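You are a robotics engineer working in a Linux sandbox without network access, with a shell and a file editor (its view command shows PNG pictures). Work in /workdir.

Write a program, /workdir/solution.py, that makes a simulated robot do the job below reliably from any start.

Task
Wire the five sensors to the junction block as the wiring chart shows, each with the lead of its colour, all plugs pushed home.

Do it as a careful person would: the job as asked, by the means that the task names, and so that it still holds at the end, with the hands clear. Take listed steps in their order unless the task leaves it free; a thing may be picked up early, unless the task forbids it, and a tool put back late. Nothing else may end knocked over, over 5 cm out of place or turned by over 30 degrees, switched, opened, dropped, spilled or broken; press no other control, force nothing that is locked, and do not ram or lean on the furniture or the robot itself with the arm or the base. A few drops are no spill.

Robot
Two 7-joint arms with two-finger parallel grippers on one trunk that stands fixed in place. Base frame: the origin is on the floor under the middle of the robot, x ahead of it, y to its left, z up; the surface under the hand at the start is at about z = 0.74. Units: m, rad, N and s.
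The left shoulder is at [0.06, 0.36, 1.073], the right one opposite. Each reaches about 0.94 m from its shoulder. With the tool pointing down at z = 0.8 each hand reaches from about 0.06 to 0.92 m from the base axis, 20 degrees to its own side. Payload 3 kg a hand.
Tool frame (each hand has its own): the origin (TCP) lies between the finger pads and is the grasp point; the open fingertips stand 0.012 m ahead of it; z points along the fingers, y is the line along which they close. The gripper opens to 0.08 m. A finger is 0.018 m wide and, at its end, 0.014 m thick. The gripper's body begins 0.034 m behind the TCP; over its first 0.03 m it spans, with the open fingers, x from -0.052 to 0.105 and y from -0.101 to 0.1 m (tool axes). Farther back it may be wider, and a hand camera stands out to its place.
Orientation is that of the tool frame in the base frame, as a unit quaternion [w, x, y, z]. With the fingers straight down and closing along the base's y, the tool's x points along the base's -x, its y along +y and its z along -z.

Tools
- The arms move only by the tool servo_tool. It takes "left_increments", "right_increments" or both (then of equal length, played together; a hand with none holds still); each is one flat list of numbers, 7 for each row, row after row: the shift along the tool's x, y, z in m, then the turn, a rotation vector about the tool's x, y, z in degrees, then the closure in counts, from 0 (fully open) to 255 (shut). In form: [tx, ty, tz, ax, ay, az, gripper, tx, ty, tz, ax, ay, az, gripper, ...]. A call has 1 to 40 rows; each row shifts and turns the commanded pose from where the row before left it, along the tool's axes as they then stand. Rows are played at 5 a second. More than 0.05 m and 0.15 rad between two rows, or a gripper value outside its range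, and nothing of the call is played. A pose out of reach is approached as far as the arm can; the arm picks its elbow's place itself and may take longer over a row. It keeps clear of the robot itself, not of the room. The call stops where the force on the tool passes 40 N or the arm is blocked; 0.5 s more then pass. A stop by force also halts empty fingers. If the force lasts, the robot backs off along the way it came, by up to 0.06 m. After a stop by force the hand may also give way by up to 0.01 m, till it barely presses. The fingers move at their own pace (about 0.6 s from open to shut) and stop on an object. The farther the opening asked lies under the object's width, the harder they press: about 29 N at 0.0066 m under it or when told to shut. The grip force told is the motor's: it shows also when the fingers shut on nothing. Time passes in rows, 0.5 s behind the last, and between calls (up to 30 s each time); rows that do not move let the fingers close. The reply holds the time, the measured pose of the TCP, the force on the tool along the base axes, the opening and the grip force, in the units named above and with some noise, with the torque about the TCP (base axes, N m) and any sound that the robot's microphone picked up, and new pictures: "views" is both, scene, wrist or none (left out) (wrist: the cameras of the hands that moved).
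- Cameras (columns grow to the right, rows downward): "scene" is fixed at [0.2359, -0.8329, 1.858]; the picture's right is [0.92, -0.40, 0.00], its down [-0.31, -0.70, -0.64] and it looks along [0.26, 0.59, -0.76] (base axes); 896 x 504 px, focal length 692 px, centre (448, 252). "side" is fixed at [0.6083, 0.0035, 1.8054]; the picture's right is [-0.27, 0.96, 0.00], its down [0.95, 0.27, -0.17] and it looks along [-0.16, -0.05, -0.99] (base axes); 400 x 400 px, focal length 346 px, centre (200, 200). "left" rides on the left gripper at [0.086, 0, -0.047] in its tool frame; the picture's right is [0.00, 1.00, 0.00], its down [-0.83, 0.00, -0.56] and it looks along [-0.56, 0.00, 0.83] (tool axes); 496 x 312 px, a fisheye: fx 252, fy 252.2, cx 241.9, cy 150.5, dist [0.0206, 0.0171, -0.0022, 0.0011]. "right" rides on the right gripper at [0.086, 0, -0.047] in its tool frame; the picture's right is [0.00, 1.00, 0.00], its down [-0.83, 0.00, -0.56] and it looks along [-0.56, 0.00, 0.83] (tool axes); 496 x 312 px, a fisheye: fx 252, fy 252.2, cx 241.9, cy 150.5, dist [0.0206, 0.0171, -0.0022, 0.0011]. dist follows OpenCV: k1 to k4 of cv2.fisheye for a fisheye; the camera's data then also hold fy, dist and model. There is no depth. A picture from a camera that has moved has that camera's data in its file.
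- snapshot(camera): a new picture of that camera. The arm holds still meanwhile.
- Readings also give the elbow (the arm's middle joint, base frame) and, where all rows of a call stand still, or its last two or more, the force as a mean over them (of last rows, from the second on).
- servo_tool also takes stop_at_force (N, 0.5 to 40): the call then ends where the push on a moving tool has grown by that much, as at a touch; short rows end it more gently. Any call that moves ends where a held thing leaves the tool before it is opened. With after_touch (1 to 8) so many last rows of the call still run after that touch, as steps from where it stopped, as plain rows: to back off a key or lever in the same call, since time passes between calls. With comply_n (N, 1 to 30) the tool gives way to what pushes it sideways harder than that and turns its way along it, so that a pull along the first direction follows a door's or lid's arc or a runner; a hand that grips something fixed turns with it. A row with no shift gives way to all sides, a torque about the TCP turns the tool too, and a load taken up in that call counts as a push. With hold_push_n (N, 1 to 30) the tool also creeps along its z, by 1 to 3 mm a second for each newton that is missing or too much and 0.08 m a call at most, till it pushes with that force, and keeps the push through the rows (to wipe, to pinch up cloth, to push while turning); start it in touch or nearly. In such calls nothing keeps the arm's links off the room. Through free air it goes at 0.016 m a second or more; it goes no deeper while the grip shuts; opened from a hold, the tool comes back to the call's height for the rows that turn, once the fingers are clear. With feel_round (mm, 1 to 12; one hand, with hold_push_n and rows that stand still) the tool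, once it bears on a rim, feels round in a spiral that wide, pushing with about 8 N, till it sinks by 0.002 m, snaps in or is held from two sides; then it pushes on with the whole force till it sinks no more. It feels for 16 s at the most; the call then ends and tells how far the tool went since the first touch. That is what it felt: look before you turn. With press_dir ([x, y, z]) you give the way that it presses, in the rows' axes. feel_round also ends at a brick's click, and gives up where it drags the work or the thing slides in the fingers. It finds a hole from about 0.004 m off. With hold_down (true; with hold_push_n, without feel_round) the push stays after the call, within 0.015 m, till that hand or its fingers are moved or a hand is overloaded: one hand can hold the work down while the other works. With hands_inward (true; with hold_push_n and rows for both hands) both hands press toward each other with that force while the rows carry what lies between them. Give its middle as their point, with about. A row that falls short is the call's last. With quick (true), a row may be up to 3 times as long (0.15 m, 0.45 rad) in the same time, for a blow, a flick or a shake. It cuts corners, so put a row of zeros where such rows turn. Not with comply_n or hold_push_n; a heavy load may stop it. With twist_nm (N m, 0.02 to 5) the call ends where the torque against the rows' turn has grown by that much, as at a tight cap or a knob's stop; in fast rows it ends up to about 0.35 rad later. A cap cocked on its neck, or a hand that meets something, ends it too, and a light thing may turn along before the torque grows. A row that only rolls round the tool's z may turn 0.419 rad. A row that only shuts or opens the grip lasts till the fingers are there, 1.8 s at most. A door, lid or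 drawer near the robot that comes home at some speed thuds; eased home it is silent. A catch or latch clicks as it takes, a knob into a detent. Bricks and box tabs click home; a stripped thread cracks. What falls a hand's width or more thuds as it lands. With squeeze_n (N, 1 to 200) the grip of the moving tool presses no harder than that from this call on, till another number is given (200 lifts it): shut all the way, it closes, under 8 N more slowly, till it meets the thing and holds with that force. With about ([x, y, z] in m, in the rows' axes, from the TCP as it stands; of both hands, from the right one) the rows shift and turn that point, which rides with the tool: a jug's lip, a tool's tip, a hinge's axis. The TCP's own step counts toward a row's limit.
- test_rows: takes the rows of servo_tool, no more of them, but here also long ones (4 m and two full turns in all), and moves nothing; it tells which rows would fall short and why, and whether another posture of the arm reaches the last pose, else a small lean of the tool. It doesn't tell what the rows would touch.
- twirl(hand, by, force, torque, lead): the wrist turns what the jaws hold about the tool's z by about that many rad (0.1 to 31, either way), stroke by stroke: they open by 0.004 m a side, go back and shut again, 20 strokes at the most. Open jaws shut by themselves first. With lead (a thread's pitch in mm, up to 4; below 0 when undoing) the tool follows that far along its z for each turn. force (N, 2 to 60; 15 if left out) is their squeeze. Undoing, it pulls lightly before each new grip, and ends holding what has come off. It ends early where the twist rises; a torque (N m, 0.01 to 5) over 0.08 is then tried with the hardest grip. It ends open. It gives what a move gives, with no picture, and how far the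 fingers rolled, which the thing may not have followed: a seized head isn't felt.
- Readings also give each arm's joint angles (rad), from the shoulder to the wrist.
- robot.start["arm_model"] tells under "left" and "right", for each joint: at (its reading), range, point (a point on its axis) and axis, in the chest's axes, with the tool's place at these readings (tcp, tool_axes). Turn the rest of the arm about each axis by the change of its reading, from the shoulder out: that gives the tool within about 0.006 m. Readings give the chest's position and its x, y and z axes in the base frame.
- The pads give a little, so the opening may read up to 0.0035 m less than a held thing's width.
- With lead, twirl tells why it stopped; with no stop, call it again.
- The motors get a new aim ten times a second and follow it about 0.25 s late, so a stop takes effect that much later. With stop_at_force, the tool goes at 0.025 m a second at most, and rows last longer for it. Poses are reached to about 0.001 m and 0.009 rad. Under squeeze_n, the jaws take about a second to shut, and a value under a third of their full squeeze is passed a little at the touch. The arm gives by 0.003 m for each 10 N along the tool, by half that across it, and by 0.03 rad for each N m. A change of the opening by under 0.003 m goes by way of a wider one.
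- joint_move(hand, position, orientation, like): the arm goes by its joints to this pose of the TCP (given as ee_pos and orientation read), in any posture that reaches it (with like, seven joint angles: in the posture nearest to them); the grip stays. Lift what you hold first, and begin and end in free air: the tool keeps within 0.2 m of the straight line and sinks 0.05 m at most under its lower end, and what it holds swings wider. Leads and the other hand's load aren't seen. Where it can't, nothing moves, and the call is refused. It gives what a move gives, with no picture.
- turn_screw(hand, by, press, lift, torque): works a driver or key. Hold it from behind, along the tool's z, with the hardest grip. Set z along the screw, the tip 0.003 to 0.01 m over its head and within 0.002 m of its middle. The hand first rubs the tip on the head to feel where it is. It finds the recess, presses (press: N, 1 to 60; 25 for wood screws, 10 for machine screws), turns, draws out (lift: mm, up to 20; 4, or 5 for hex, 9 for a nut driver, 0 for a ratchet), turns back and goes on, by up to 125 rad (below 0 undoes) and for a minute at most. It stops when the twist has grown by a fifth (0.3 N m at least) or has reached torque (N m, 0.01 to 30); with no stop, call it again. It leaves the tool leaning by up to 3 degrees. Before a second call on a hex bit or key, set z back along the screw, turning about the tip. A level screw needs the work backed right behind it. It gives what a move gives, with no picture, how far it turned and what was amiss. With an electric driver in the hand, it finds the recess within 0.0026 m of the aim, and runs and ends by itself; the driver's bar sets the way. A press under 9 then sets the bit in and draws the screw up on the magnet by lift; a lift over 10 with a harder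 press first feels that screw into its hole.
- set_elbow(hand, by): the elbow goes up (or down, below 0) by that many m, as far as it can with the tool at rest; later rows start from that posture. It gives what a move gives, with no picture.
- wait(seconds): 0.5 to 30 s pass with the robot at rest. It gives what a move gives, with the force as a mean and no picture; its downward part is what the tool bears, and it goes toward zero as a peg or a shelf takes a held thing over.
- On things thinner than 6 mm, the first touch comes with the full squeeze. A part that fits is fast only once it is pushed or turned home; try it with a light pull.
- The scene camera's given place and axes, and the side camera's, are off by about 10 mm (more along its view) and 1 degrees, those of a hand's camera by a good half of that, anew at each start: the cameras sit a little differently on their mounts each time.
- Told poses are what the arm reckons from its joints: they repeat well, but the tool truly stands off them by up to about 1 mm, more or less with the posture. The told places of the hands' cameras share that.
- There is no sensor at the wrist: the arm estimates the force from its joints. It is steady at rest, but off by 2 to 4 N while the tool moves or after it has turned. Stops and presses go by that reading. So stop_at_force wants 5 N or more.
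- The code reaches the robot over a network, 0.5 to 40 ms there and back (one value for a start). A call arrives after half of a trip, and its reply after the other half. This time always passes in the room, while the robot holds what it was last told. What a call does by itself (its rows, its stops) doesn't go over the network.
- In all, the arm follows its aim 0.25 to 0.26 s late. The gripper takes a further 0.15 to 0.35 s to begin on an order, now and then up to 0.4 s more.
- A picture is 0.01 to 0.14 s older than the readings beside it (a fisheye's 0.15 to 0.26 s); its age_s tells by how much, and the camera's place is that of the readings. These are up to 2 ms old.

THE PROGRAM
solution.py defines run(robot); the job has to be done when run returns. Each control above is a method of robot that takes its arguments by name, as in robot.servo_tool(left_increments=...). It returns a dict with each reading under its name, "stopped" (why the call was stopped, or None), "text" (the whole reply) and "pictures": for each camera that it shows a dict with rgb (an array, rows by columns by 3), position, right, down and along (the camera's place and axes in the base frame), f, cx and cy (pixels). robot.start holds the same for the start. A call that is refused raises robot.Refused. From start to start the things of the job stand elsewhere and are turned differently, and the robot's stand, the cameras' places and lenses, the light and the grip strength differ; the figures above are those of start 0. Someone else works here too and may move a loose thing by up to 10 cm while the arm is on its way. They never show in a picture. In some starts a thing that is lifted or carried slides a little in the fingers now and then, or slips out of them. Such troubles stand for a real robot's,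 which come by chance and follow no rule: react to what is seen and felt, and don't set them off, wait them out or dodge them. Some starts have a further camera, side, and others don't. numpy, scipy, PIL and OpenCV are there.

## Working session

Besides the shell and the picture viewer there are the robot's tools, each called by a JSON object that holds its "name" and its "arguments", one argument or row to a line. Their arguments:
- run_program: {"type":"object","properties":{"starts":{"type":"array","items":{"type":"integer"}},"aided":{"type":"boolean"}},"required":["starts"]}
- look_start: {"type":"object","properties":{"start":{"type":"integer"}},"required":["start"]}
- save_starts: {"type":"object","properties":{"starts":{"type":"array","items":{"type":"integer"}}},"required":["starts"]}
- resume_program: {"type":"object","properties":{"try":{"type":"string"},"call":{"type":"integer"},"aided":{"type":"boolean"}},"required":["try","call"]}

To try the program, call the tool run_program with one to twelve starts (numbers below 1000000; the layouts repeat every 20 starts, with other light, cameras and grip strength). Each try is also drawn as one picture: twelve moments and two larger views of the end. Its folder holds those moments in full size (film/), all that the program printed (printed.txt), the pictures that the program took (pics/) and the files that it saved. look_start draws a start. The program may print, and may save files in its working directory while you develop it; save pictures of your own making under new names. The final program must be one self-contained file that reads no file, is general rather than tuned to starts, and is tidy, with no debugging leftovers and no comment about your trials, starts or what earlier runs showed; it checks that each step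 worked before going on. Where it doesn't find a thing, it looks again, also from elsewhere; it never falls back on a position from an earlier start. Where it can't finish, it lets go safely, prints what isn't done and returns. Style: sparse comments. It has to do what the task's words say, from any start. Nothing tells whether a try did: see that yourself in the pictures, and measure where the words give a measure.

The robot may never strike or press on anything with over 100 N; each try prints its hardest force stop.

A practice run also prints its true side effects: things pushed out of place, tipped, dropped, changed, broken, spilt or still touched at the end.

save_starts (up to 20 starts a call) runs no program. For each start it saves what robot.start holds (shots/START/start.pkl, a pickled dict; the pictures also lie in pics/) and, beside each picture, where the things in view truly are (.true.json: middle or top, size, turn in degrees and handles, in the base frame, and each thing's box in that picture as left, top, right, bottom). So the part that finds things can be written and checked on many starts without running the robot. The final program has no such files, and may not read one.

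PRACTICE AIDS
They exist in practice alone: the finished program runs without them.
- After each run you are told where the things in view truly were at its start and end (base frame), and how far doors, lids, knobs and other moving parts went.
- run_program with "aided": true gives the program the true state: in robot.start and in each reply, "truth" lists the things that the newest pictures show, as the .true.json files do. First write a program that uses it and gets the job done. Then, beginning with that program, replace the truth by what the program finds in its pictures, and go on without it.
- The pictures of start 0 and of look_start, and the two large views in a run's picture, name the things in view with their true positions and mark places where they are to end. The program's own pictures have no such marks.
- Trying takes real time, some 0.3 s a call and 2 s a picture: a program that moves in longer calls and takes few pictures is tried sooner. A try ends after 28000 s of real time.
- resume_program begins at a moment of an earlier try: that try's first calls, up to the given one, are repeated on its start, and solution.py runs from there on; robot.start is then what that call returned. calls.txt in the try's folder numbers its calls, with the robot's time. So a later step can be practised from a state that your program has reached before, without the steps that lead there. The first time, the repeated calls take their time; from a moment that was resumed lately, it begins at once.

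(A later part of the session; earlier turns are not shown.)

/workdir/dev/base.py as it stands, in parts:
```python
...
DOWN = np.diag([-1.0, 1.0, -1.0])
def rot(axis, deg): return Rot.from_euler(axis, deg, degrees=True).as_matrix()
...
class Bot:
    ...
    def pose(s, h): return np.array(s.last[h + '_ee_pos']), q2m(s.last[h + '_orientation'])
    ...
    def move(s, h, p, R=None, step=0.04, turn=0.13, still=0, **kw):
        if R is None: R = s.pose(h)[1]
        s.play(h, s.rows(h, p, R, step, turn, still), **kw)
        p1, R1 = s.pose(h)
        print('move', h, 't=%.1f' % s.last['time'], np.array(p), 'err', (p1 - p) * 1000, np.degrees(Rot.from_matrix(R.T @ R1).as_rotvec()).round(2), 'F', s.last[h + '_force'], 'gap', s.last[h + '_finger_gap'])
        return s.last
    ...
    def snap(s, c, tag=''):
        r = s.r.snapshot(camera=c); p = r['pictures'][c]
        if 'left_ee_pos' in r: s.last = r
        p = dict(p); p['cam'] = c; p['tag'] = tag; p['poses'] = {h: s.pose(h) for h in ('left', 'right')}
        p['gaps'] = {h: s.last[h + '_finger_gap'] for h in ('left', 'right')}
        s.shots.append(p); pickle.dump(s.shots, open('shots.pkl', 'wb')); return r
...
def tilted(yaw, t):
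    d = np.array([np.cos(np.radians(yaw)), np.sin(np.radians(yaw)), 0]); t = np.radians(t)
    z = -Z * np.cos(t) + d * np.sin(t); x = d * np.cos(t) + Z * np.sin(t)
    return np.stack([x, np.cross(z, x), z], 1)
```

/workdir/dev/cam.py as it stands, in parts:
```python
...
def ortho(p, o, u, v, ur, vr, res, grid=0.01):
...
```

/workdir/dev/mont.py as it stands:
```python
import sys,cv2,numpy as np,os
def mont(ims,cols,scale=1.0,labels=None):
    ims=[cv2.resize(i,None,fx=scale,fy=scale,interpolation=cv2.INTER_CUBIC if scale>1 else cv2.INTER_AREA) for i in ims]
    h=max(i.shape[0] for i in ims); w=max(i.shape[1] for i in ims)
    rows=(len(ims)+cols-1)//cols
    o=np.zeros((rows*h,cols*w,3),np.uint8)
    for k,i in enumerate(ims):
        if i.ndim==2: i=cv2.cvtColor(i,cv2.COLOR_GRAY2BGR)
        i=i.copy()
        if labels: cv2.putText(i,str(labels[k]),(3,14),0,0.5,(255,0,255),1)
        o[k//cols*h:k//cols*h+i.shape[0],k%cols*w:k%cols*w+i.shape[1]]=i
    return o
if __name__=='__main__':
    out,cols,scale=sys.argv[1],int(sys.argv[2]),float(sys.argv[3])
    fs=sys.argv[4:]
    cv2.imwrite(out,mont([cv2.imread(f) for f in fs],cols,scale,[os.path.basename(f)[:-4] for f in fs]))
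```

{"name": "resume_program", "arguments": {
  "try": "003_start0",
  "call": 22,
  "aided": true
}}

```text
start 0: the program ran to its end; ended at 63 s after 33 calls; force stops 0; side effects: none; picture: runs/004_start0/film.png
truly, at the start (base frame, m): yellow lead middle [0.555, -0.387, 0.743]; yellow plug middle [0.563, -0.273, 0.747], turned 161.0 degrees; yellow plug middle [0.609, -0.286, 0.747], turned -14.0 degrees; orange lead middle [0.451, 0.145, 0.743]; orange plug middle [0.38, 0.063, 0.747], turned 156.0 degrees; orange plug middle [0.422, 0.03, 0.747], turned 151.0 degrees; green lead middle [0.785, 0.236, 0.743]; green plug middle [0.719, 0.142, 0.747], turned 153.0 degrees; green plug middle [0.763, 0.123, 0.747], turned 143.0 degrees; purple lead middle [0.385, -0.298, 0.743]; purple plug middle [0.424, -0.191, 0.747], turned 145.0 degrees; purple plug middle [0.465, -0.216, 0.747], turned -30.0 degrees; black lead middle [0.45, 0.242, 0.745]; black plug middle [0.386, 0.146, 0.747], turned 159.0 degrees; black plug middle [0.441, 0.127, 0.747], turned 172.0 degrees; wiring chart middle [0.848, -0.131, 0.873], turned -88.0 degrees
truly, at the end (base frame, m): yellow lead middle [0.679, -0.19, 0.813]; yellow plug middle [0.55, -0.214, 0.749], turned 87.0 degrees; yellow plug middle [0.661, -0.11, 0.814], turned 0.0 degrees; orange lead middle [0.451, 0.145, 0.743]; orange plug middle [0.38, 0.063, 0.747], turned 156.0 degrees; orange plug middle [0.422, 0.03, 0.747], turned 151.0 degrees; green lead middle [0.785, 0.236, 0.743]; green plug middle [0.719, 0.142, 0.747], turned 153.0 degrees; green plug middle [0.763, 0.123, 0.747], turned 143.0 degrees; purple lead middle [0.385, -0.298, 0.743]; purple plug middle [0.424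, -0.191, 0.747], turned 145.0 degrees; purple plug middle [0.465, -0.216, 0.747], turned -30.0 degrees; black lead middle [0.45, 0.242, 0.745]; black plug middle [0.386, 0.146, 0.747], turned 159.0 degrees; black plug middle [0.441, 0.127, 0.747], turned 172.0 degrees; wiring chart middle [0.848, -0.131, 0.873], turned -88.0 degrees
 1.3, -2.4] [0.3, -0.24, -0.24] 0.0127 []
4 [0.6518, -0.1087, 0.8275] [-1.5, 0.8, -1.9] [0.26, -0.2, -0.21] 0.0127 []
5 [0.6522, -0.1096, 0.8268] [0.3, -2.8, -2.7] [0.12, -0.25, -0.25] 0.0127 []
6 [0.6522, -0.1095, 0.8266] [-1.3, -2.4, -0.8] [0.12, -0.31, -0.31] 0.0127 []
7 [0.6522, -0.1095, 0.8255] [-1.9, -2.7, 0.2] [0.07, -0.23, -0.28] 0.0127 []
8 [0.6522, -0.1095, 0.825] [-2.0, -3.1, 1.3] [0.03, -0.2, -0.28] 0.0127 []
9 [0.6523, -0.1092, 0.8248] [-2.4, -3.3, 1.9] [0.03, -0.24, -0.28] 0.0127 []
10 [0.6522, -0.1094, 0.8239] [-2.3, -4.1, 3.1] [0.09, -0.24, -0.24] 0.0127 []
11 [0.6522, -0.1094, 0.8238] [-2.4, -4.2, 4.5] [0.07, -0.2, -0.21] 0.0127 []
12 [0.6523, -0.1094, 0.8231] [-3.1, -3.9, 4.9] [0.11, -0.21, -0.12] 0.0127 []
13 [0.6522, -0.1094, 0.8228] [-3.7, -4.2, 6.0] [0.13, -0.26, -0.09] 0.0127 []
14 [0.6523, -0.1094, 0.8223] [-3.9, -4.4, 7.3] [0.16, -0.23, -0.09] 0.0127 []
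15 [0.6523, -0.1094, 0.8221] [-4.0, -4.5, 7.7] [0.11, -0.28, -0.08] 0.0127 []
16 [0.652, -0.1093, 0.8216] [-3.8, -4.7, 9.4] [0.14, -0.25, -0.1] 0.0127 []
17 [0.652, -0.1093, 0.8214] [-4.4, -5.0, 10.1] [0.12, -0.29, -0.05] 0.0127 []
18 [0.6522, -0.1096, 0.8183] [-2.6, -4.5, 6.9] [0.16, -0.33, -0.17] 0.0127 ['heard: snap']
19 [0.6524, -0.1096, 0.8177] [-2.8, -3.9, 6.8] [0.15, -0.35, -0.21] 0.0127 []
[([0.55, -0.214, 0.749], 83, 87.0), ([0.661, -0.11, 0.814], 2, 0.0)]
dict_keys(['stopped', 'text', 'time', 'left_ee_pos', 'left_orientation', 'left_force', 'left_mean force', 'left_wrist_torque', 'left_finger_gap', 'left_grip_force', 'left_joint angles', 'left_elbow', 'right_ee_pos', 'right_orientation', 'right_force', 'right_mean force', 'right_wrist_torque', 'right_finger_gap', 'right_grip_force', 'right_joint angles', 'right_elbow', "right joints allow a turn about the tool's z of", 'chest position', 'chest axes', 'truth', 'pictures'])
jaw right 170 0.0268 0.1
[([0.55, -0.214, 0.749], 83, 87.0), ([0.661, -0.11, 0.814], 2, 0.0)]
move right t=49.1 [ 0.6239 -0.1095  0.8458] err [-0.6241  0.6262 -5.3913] [-0.09  0.36 -0.21] F [-2.5, 0.3, -3.0] gap 0.0268
[([0.55, -0.214, 0.749], 83, 87.0), ([0.661, -0.11, 0.814], 2, 0.0)]
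move right t=50.3 [ 0.5456 -0.1093  0.923 ] err [ 0.3845 -0.2766  0.7577] [-0.11  0.26  0.04] F [-1.1, -1.2, -3.2] gap 0.0268
[([0.55, -0.214, 0.749], 83, 87.0), ([0.661, -0.11, 0.814], 2, 0.0)]
move right t=52.4 [ 0.45 -0.3   1.05] err [-1.2  0.9 -0.2] [-0.11 -0.34 -0.23] F [-1.7, -0.5, -3.6] gap 0.0268
[([0.55, -0.214, 0.749], 83, 87.0), ([0.661, -0.11, 0.814], 2, 0.0)]
```

```bash
cd /workdir; r=runs/004_start0;  python3 dev/mont.py v/a.jpg 3 1.1 $(ls $r/pics/*right.png | tail -4) $(ls $r/pics/*left.png | tail -1) $(ls $r/pics/*side.png | tail -1)
```

```text
(no output)
```

View /workdir/v/a.jpg

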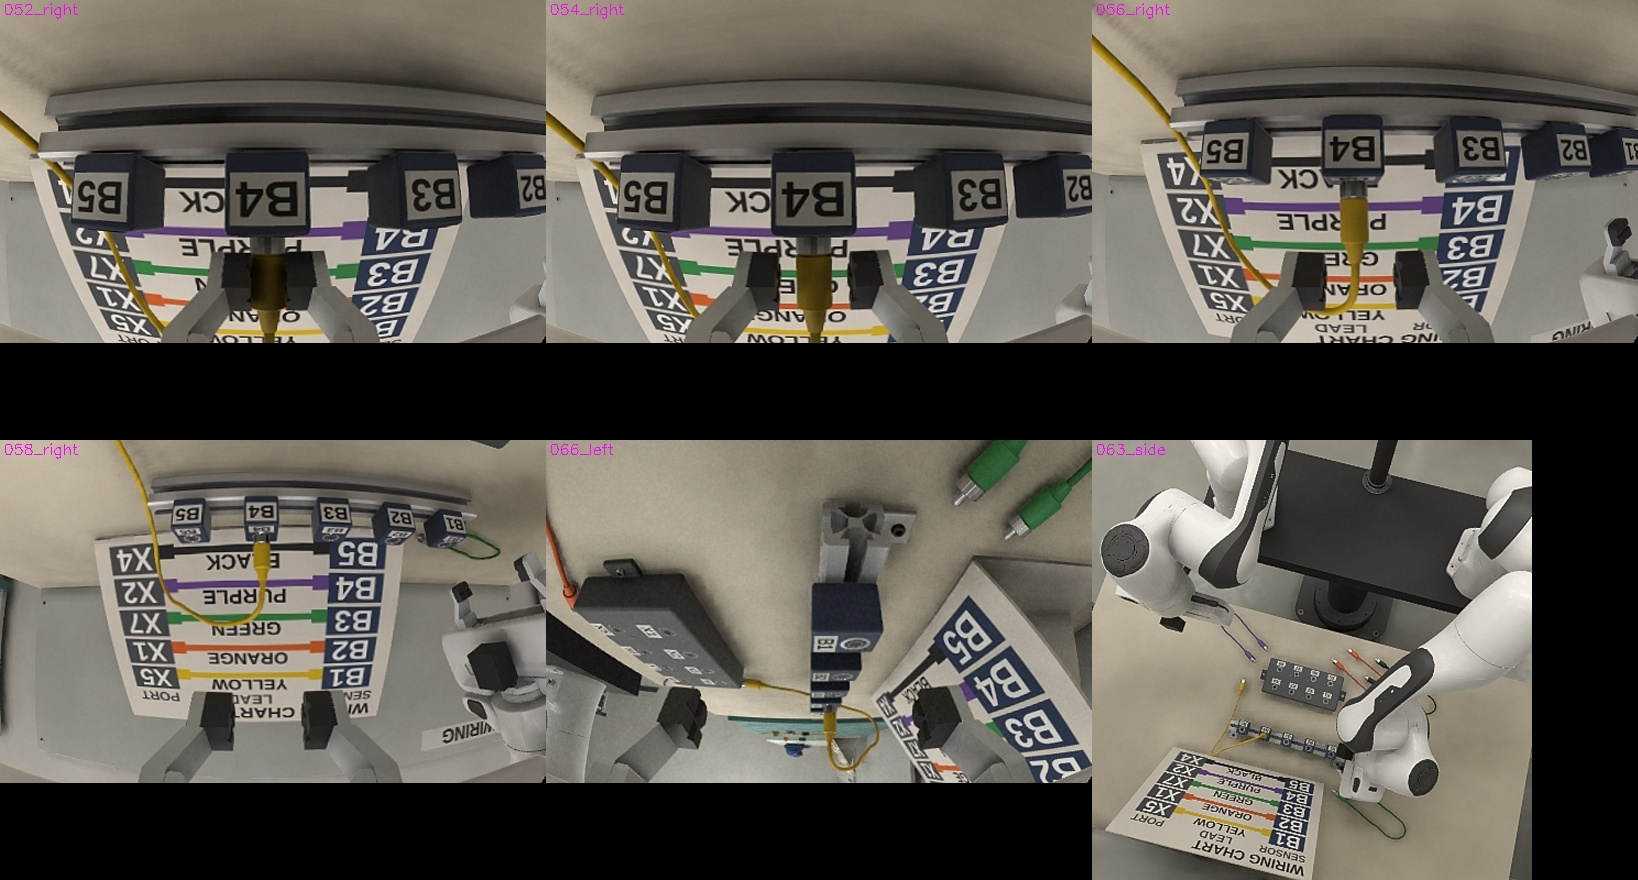

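```bash
cd /workdir && cat runs/003_start0/calls.txt | sed -n 9,13p; cat dev/base.py > solution.py; cat >> solution.py <<'EOF'
def tr(r):
    print([ (t['centre'],t.get('tilt'),t.get('yaw')) for t in r.get('truth',[]) if t['name']=='yellow plug'])
def run(robot):
    b = Bot(robot); h='right'; b.grip[h]=255
    p,R=b.pose(h)
    Rl = rot('z', -90) @ DOWN @ rot('y', -45)
    b.move('left', np.array([0.45, 0.45, 1.02]), rot('z',15)@Rl)
    R2=tilted(180,-45)
    b.move(h,p+Z*0.1,R); 
    b.move(h,p+Z*0.25,R2); tr(b.snap('left'))
    b.move(h,p+Z*0.42,R2); tr(b.snap('left'))
    b.move(h,[0.58,0.0,p[2]+0.42],R2,step=0.02); tr(b.snap('left'))
    b.move(h,[0.58,0.28,p[2]+0.42],R2,step=0.02,still=3); tr(b.snap('left'))
    b.move(h,[0.58,0.28,p[2]+0.28],R2,step=0.02); tr(b.snap('left'))
    b.move(h,[0.62,0.12,p[2]+0.2],R2,step=0.02); tr(b.snap('left'))
    b.move(h,[0.652,0.072,0.84],R2,step=0.02); tr(b.snap('left')); b.snap('side')
    print(robot.test_rows(right_increments=[0,0,0.05,0,0,0,255, 0,0,0,0,0,170,255, 0,0,0,0,0,100,255]))
    # collision limits with the left hand
    h='left'; b.grip[h]=200
    for t in (0,45,50,55,60,-30,-40,-45,-50):
        R=tilted(-90 if t>0 else 90,t) if t else tilted(180,0)
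        if t==-30: b.move(h,[0.62,0.42,0.85],tilted(180,0))
        b.move(h,[0.62,0.42,0.81],R)
        b.move(h,[0.62,0.42,0.74],R,step=0.002,stop_at_force=6); print('tilt',t,'z',b.pose(h)[0][2]-0.74)
        b.move(h,[0.62,0.42,0.81],R)
EOF
```

```text
9 10.9 s servo_tool
10 12.4 s servo_tool
11 12.4 s snapshot
12 13.8 s servo_tool
13 13.8 s snapshot
```

{"name": "resume_program", "arguments": {
  "try": "003_start0",
  "call": 10,
  "aided": true
}}

```text
start 0: the program ran to its end; ended at 115 s after 46 calls; force stops 0; side effects: sw yellow lead b is still touched; picture: runs/005_start0/film.png
truly, at the start (base frame, m): yellow lead middle [0.555, -0.387, 0.743]; yellow plug middle [0.563, -0.273, 0.747], turned 161.0 degrees; yellow plug middle [0.609, -0.286, 0.747], turned -14.0 degrees; orange lead middle [0.451, 0.145, 0.743]; orange plug middle [0.38, 0.063, 0.747], turned 156.0 degrees; orange plug middle [0.422, 0.03, 0.747], turned 151.0 degrees; green lead middle [0.785, 0.236, 0.743]; green plug middle [0.719, 0.142, 0.747], turned 153.0 degrees; green plug middle [0.763, 0.123, 0.747], turned 143.0 degrees; purple lead middle [0.385, -0.298, 0.743]; purple plug middle [0.424, -0.191, 0.747], turned 145.0 degrees; purple plug middle [0.465, -0.216, 0.747], turned -30.0 degrees; black lead middle [0.45, 0.242, 0.745]; black plug middle [0.386, 0.146, 0.747], turned 159.0 degrees; black plug middle [0.441, 0.127, 0.747], turned 172.0 degrees; wiring chart middle [0.848, -0.131, 0.873], turned -88.0 degrees
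truly, at the end (base frame, m): yellow lead middle [0.69, 0.077, 0.801]; yellow plug middle [0.604, 0.188, 0.751], turned 25.0 degrees; yellow plug middle [0.662, 0.072, 0.836], turned 2.0 degrees; orange lead middle [0.451, 0.145, 0.743]; orange plug middle [0.38, 0.063, 0.747], turned 156.0 degrees; orange plug middle [0.422, 0.03, 0.747], turned 151.0 degrees; green lead middle [0.785, 0.236, 0.743]; green plug middle [0.719, 0.142, 0.747], turned 153.0 degrees; green plug middle [0.763, 0.123, 0.747], turned 143.0 degrees; purple lead middle [0.385, -0.298, 0.743]; purple plug middle [0.424, -0.191, 0.747], turned 145.0 degrees; purple plug middle [0.464, -0.215, 0.747], turned 146.0 degrees; black lead middle [0.45, 0.242, 0.745]; black plug middle [0.386, 0.146, 0.747], turned 159.0 degrees; black plug middle [0.441, 0.127, 0.747], turned 172.0 degrees; wiring chart middle [0.848, -0.131, 0.873], turned -88.0 degrees
 much as was asked; the commanded pose now lies on the row's line, as far along as the tool got
move left t=81.4 [0.62 0.42 0.74] err [ 0.2 -1.1 22.8] [ 0.04 -0.09 -0.07] F [0.2, -0.9, 2.1] gap 0.0177
tilt 60 z 0.022800000000000042
move left t=82.3 [0.62 0.42 0.81] err [-0.6  0.7 -1. ] [ 0.22 -0.13 -0.06] F [1.5, -1.0, -0.3] gap 0.0177
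move left t=85.8 [0.62 0.42 0.85] err [0.1 0.  0.8] [ 0.34 -0.11  0.34] F [2.4, -1.0, -4.5] gap 0.0177
move left t=88.9 [0.62 0.42 0.81] err [ 0.6 -0.6  0.2] [0.02 0.18 0.08] F [5.4, -0.5, -6.6] gap 0.0177
STOP stopped in row 30 (left hand): the force on the tool changed by as much as was asked; the commanded pose now lies on the row's line, as far along as the tool got
move left t=95.5 [0.62 0.42 0.74] err [ 0.6  0.4 15.3] [-0.04  0.16 -0.16] F [-0.9, -0.4, -0.1] gap 0.0177
tilt -30 z 0.01529999999999998
move left t=96.5 [0.62 0.42 0.81] err [-0.1 -0.4 -1. ] [ 0.18 -0.18  0.04] F [-0.1, -0.9, -0.8] gap 0.0177
move left t=97.4 [0.62 0.42 0.81] err [0.1 0.  1.5] [-0.23 -0.13  0.08] F [-1.2, -0.8, -0.5] gap 0.0177
STOP stopped in row 26 (left hand): the force on the tool changed by as much as was asked; the commanded pose now lies on the row's line, as far along as the tool got
move left t=103.1 [0.62 0.42 0.74] err [-0.3  1.4 23.5] [-0.08  0.23  0.03] F [0.8, 0.1, 1.4] gap 0.0177
tilt -40 z 0.023499999999999965
move left t=104.0 [0.62 0.42 0.81] err [-0.1  0.3  0.3] [ 0.62 -0.1   0.03] F [0.3, -0.3, -0.8] gap 0.0177
move left t=104.8 [0.62 0.42 0.81] err [ 0.5 -0.2  0. ] [-0.33 -0.26  0.05] F [1.0, 0.3, 0.0] gap 0.0177
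STOP stopped in row 21 (left hand): the force on the tool changed by as much as was asked; the commanded pose now lies on the row's line, as far along as the tool got
move left t=109.5 [0.62 0.42 0.74] err [ 0.7  0.1 32.7] [-0.29  0.36 -0.06] F [-0.3, 0.7, 2.3] gap 0.0177
tilt -45 z 0.03270000000000006
move left t=110.3 [0.62 0.42 0.81] err [-0.4  0.  -1.2] [ 0.21 -0.08  0.09] F [0.0, -0.4, 0.7] gap 0.0177
move left t=111.0 [0.62 0.42 0.81] err [ 0.5 -0.6  1.2] [0.06 0.06 0.33] F [0.0, -0.1, 0.7] gap 0.0177
STOP stopped in row 16 (left hand): the force on the tool changed by as much as was asked; the commanded pose now lies on the row's line, as far along as the tool got
move left t=114.8 [0.62 0.42 0.74] err [ 0.   0.1 41.5] [-0.08  0.13  0.22] F [-0.5, 0.5, 1.3] gap 0.0177
tilt -50 z 0.04149999999999998
move left t=115.5 [0.62 0.42 0.81] err [-0.1 -1.2  0.5] [ 0.09 -0.23 -0.58] F [-0.6, 0.2, -1.0] gap 0.0177
```

```bash
cd /workdir; r=runs/005_start0; grep -v "^move left\|^STOP" $r/printed.txt | cut -c1-700; python3 - <<'EOF'
import sys; sys.path.insert(0,'/workdir/dev')
from mont import *; import pickle
S=pickle.load(open('/workdir/runs/005_start0/shots.pkl','rb'))
cv2.imwrite('/workdir/v/a.jpg',mont([p['rgb'][::-1,::-1,::-1][:312] for p in S],3,1.1))
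EOF
```

```text
move right t=16.6 [ 0.6083 -0.2908  0.8557] err [-1.5  0.3  0. ] [ 0.03 -0.06  0.11] F [-1.1, -1.4, -0.1] gap 0.0127
move right t=20.9 [ 0.6083 -0.2908  1.0057] err [-0.1  0.8  0.2] [-0.28  0.08 -0.38] F [-0.2, -0.5, -3.4] gap 0.0127
[([0.673, -0.343, 0.764], 13, 93.0), ([0.617, -0.29, 1.002], 0, 2.0)]
move right t=22.5 [ 0.6083 -0.2908  1.1757] err [-0.8  0.9 -0.1] [ 0.32 -0.43 -0.13] F [-1.3, -0.3, -4.5] gap 0.0127
[([0.669, -0.336, 0.897], 2, 98.0), ([0.616, -0.29, 1.171], 1, 1.0)]
move right t=26.1 [0.58   0.     1.1757] err [ 0.6 -0.4  1.6] [ 0.15 -0.03  0.06] F [-3.6, -0.5, -0.5] gap 0.0127
[([0.614, -0.011, 0.885], 8, 105.0), ([0.59, -0.001, 1.173], 0, 1.0)]
move right t=30.2 [0.58   0.28   1.1757] err [ 0.6 -0.5  1.5] [0.04 0.08 0.11] F [0.1, 0.5, -4.2] gap 0.0127
[([0.64, 0.213, 0.888], 7, 108.0), ([0.59, 0.279, 1.173], 4, 2.0)]
move right t=32.3 [0.58   0.28   1.0357] err [-0.2  1.4 -0.5] [0.04 0.08 0.11] F [-2.0, 0.0, -2.2] gap 0.0127
[([0.61, 0.265, 0.764], 17, 101.0), ([0.589, 0.281, 1.031], 4, 2.0)]
move right t=34.9 [0.62   0.12   0.9557] err [ 0.2  0.4 -0.9] [-0.17 -0.03  0.19] F [-1.9, 2.1, -2.4] gap 0.0127
[([0.62, 0.18, 0.755], 58, 35.0), ([0.629, 0.12, 0.951], 4, 2.0)]
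move right t=36.8 [0.652 0.072 0.84 ] err [0.7 0.3 0.3] [-0.17 -0.03  0.19] F [-2.2, 0.0, -1.7] gap 0.0127
[([0.603, 0.189, 0.751], 73, 26.0), ([0.662, 0.072, 0.836], 4, 2.0)]
{'stopped': None, 'text': 'right hand would fall short: row 2, 3 (row 2: joint 2, 7 at its end (1 is at the shoulder); short by 0.002 m and 0.995 rad; another posture of the arm reaches the last pose)', 'right hand would fall short': 'row 2, 3 (row 2: joint 2, 7 at its end (1 is at the shoulder); short by 0.002 m and 0.995 rad; another posture of the arm reaches the last pose)', 'truth': [{'name': 'yellow lead', 'centre': [0.689, 0.077, 0.801], 'corners': [[0.615, 0.17, 0.758], [0.739, 0.039, 0.769], [0.744, 0.041, 0.784], [0.615, 0.17, 0.758]], 'top_z': 0.882}, {'name': 'yellow plug', 'centre': [0.603, 0.189, 0.751], 'size': [0.014, 0.014, 0.05], 'yaw': 25.0, 'tilt': 73, 'foot_top_z': [0.73
tilt 0 z 0.012700000000000045
tilt 45 z 0.01529999999999998
tilt 50 z 0.015100000000000002
tilt 55 z 0.01739999999999997
tilt 60 z 0.022800000000000042
tilt -30 z 0.01529999999999998
tilt -40 z 0.023499999999999965
tilt -45 z 0.03270000000000006
tilt -50 z 0.04149999999999998
```

View /workdir/v/a.jpg

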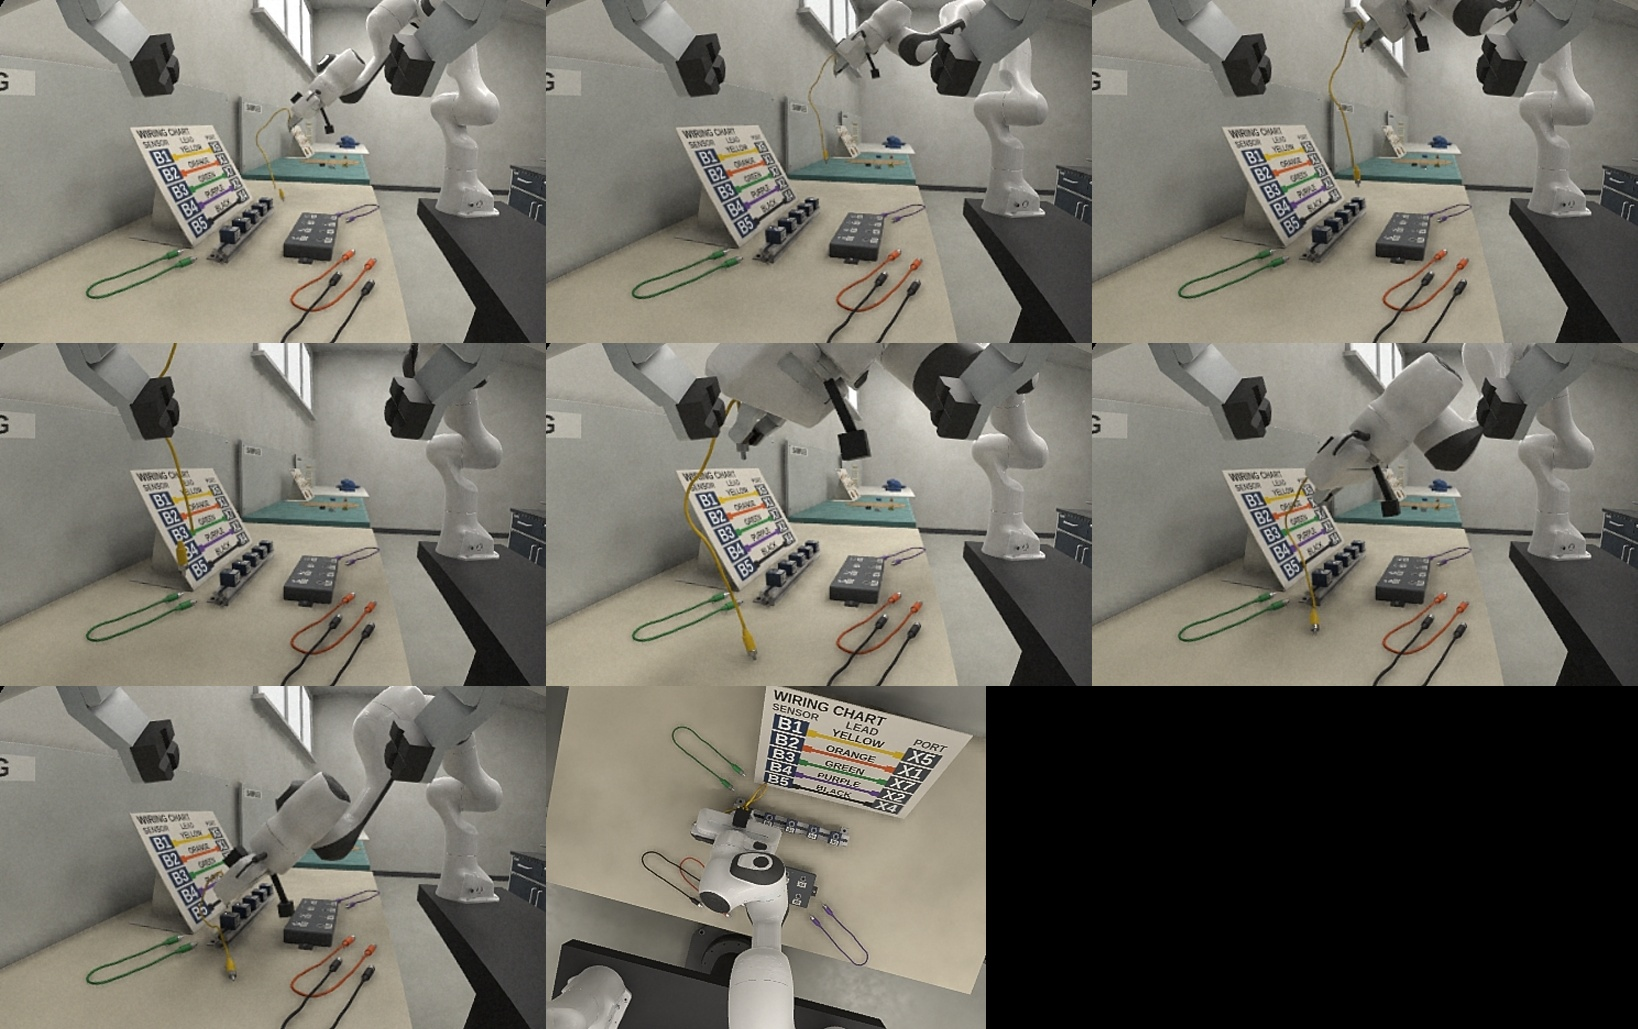

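```bash
cd /workdir && df -h . | tail -1; cat > /tmp/a.py <<'EOF'
import sys; sys.path.insert(0,'/workdir/dev')
from cam import *; from mont import mont
import pickle
from scipy.spatial.transform import Rotation as Rot
def fix(p,e):
    A=np.stack([p['right'],p['down'],p['along']],1); A2=A@Rot.from_rotvec(e[3:6]).as_matrix()
    q=dict(p); q['position']=p['position']+A@e[:3]; q['right'],q['down'],q['along']=A2.T; return q
e=np.r_[-0.0025,0.0006,-0.006,np.radians([0.27,0.9,0.38])]
S=pickle.load(open('/workdir/runs/004_start0/shots.pkl','rb'))
p=fix(S[3],e)
d=pickle.load(open('/workdir/shots/16/start.pkl','rb'))['pictures']['scene']
import json
t=[t for t in json.load(open('/workdir/shots/16/pics/000_scene.true.json'))['things'] if 'chart' in t['name']][0]; print(t)
ims=[]
for p,c,yaw in ((p,[0.848,-0.131,0.873],-88),(d,t['centre'],t['yaw'])):
  u=np.array([np.cos(np.radians(yaw)),np.sin(np.radians(yaw)),0]); f=np.array([-u[1],u[0],0]); a=np.radians(55)
  v=-(f*np.cos(a)+np.array([0,0,np.sin(a)]))
  ims.append(ortho(p,np.array(c)-0.004*f,u,v,(-0.23,0.23),(-0.18,0.18),0.00055,0.02))
cv2.imwrite('/workdir/v/a.jpg',np.hstack(ims))
EOF
python3 /tmp/a.py
```

```text
/dev/vda        252G  1.5G   80G   2% /
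{'name': 'wiring chart', 'centre': [0.776, -0.085, 0.873], 'size': [0.42, 0.193, 0.265], 'yaw': -81.0, 'tilt': 0, 'foot_top_z': [0.74, 1.005], 'box': [543, 79, 871, 396]}
```

View /workdir/v/a.jpg

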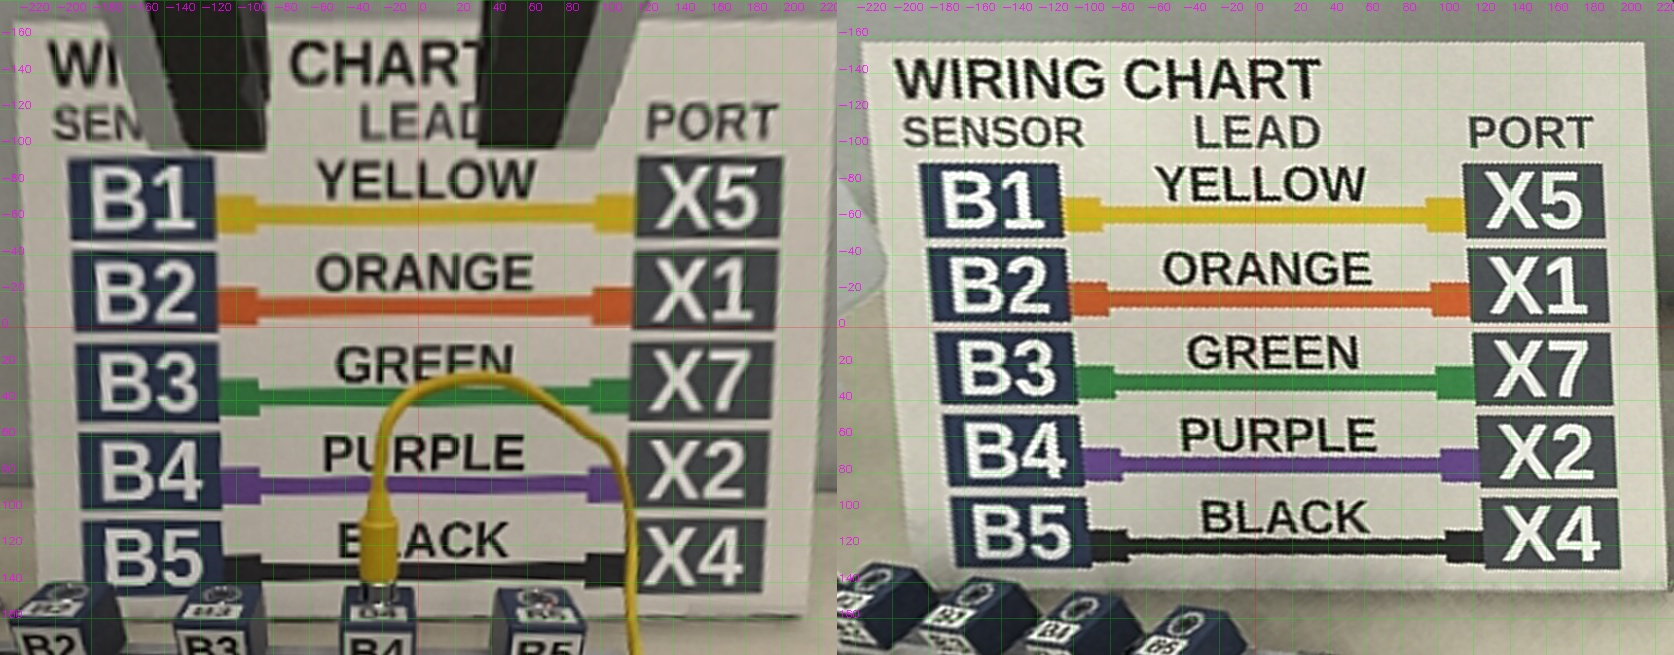

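```bash
cd /workdir && sed -i 's/np.radians(55)/np.radians(60)/; s/np.array(c)-0.004\*f,u,v,(-0.23,0.23),(-0.18,0.18),0.00055,0.02/np.r_[c[:2],0.744]-0.0965*f,u,v,(-0.23,0.23),(-0.32,0.02),0.0004,0.02/; s/np.hstack(ims)/ims[0]/' /tmp/a.py && python3 /tmp/a.py
```

```text
{'name': 'wiring chart', 'centre': [0.776, -0.085, 0.873], 'size': [0.42, 0.193, 0.265], 'yaw': -81.0, 'tilt': 0, 'foot_top_z': [0.74, 1.005], 'box': [543, 79, 871, 396]}
```

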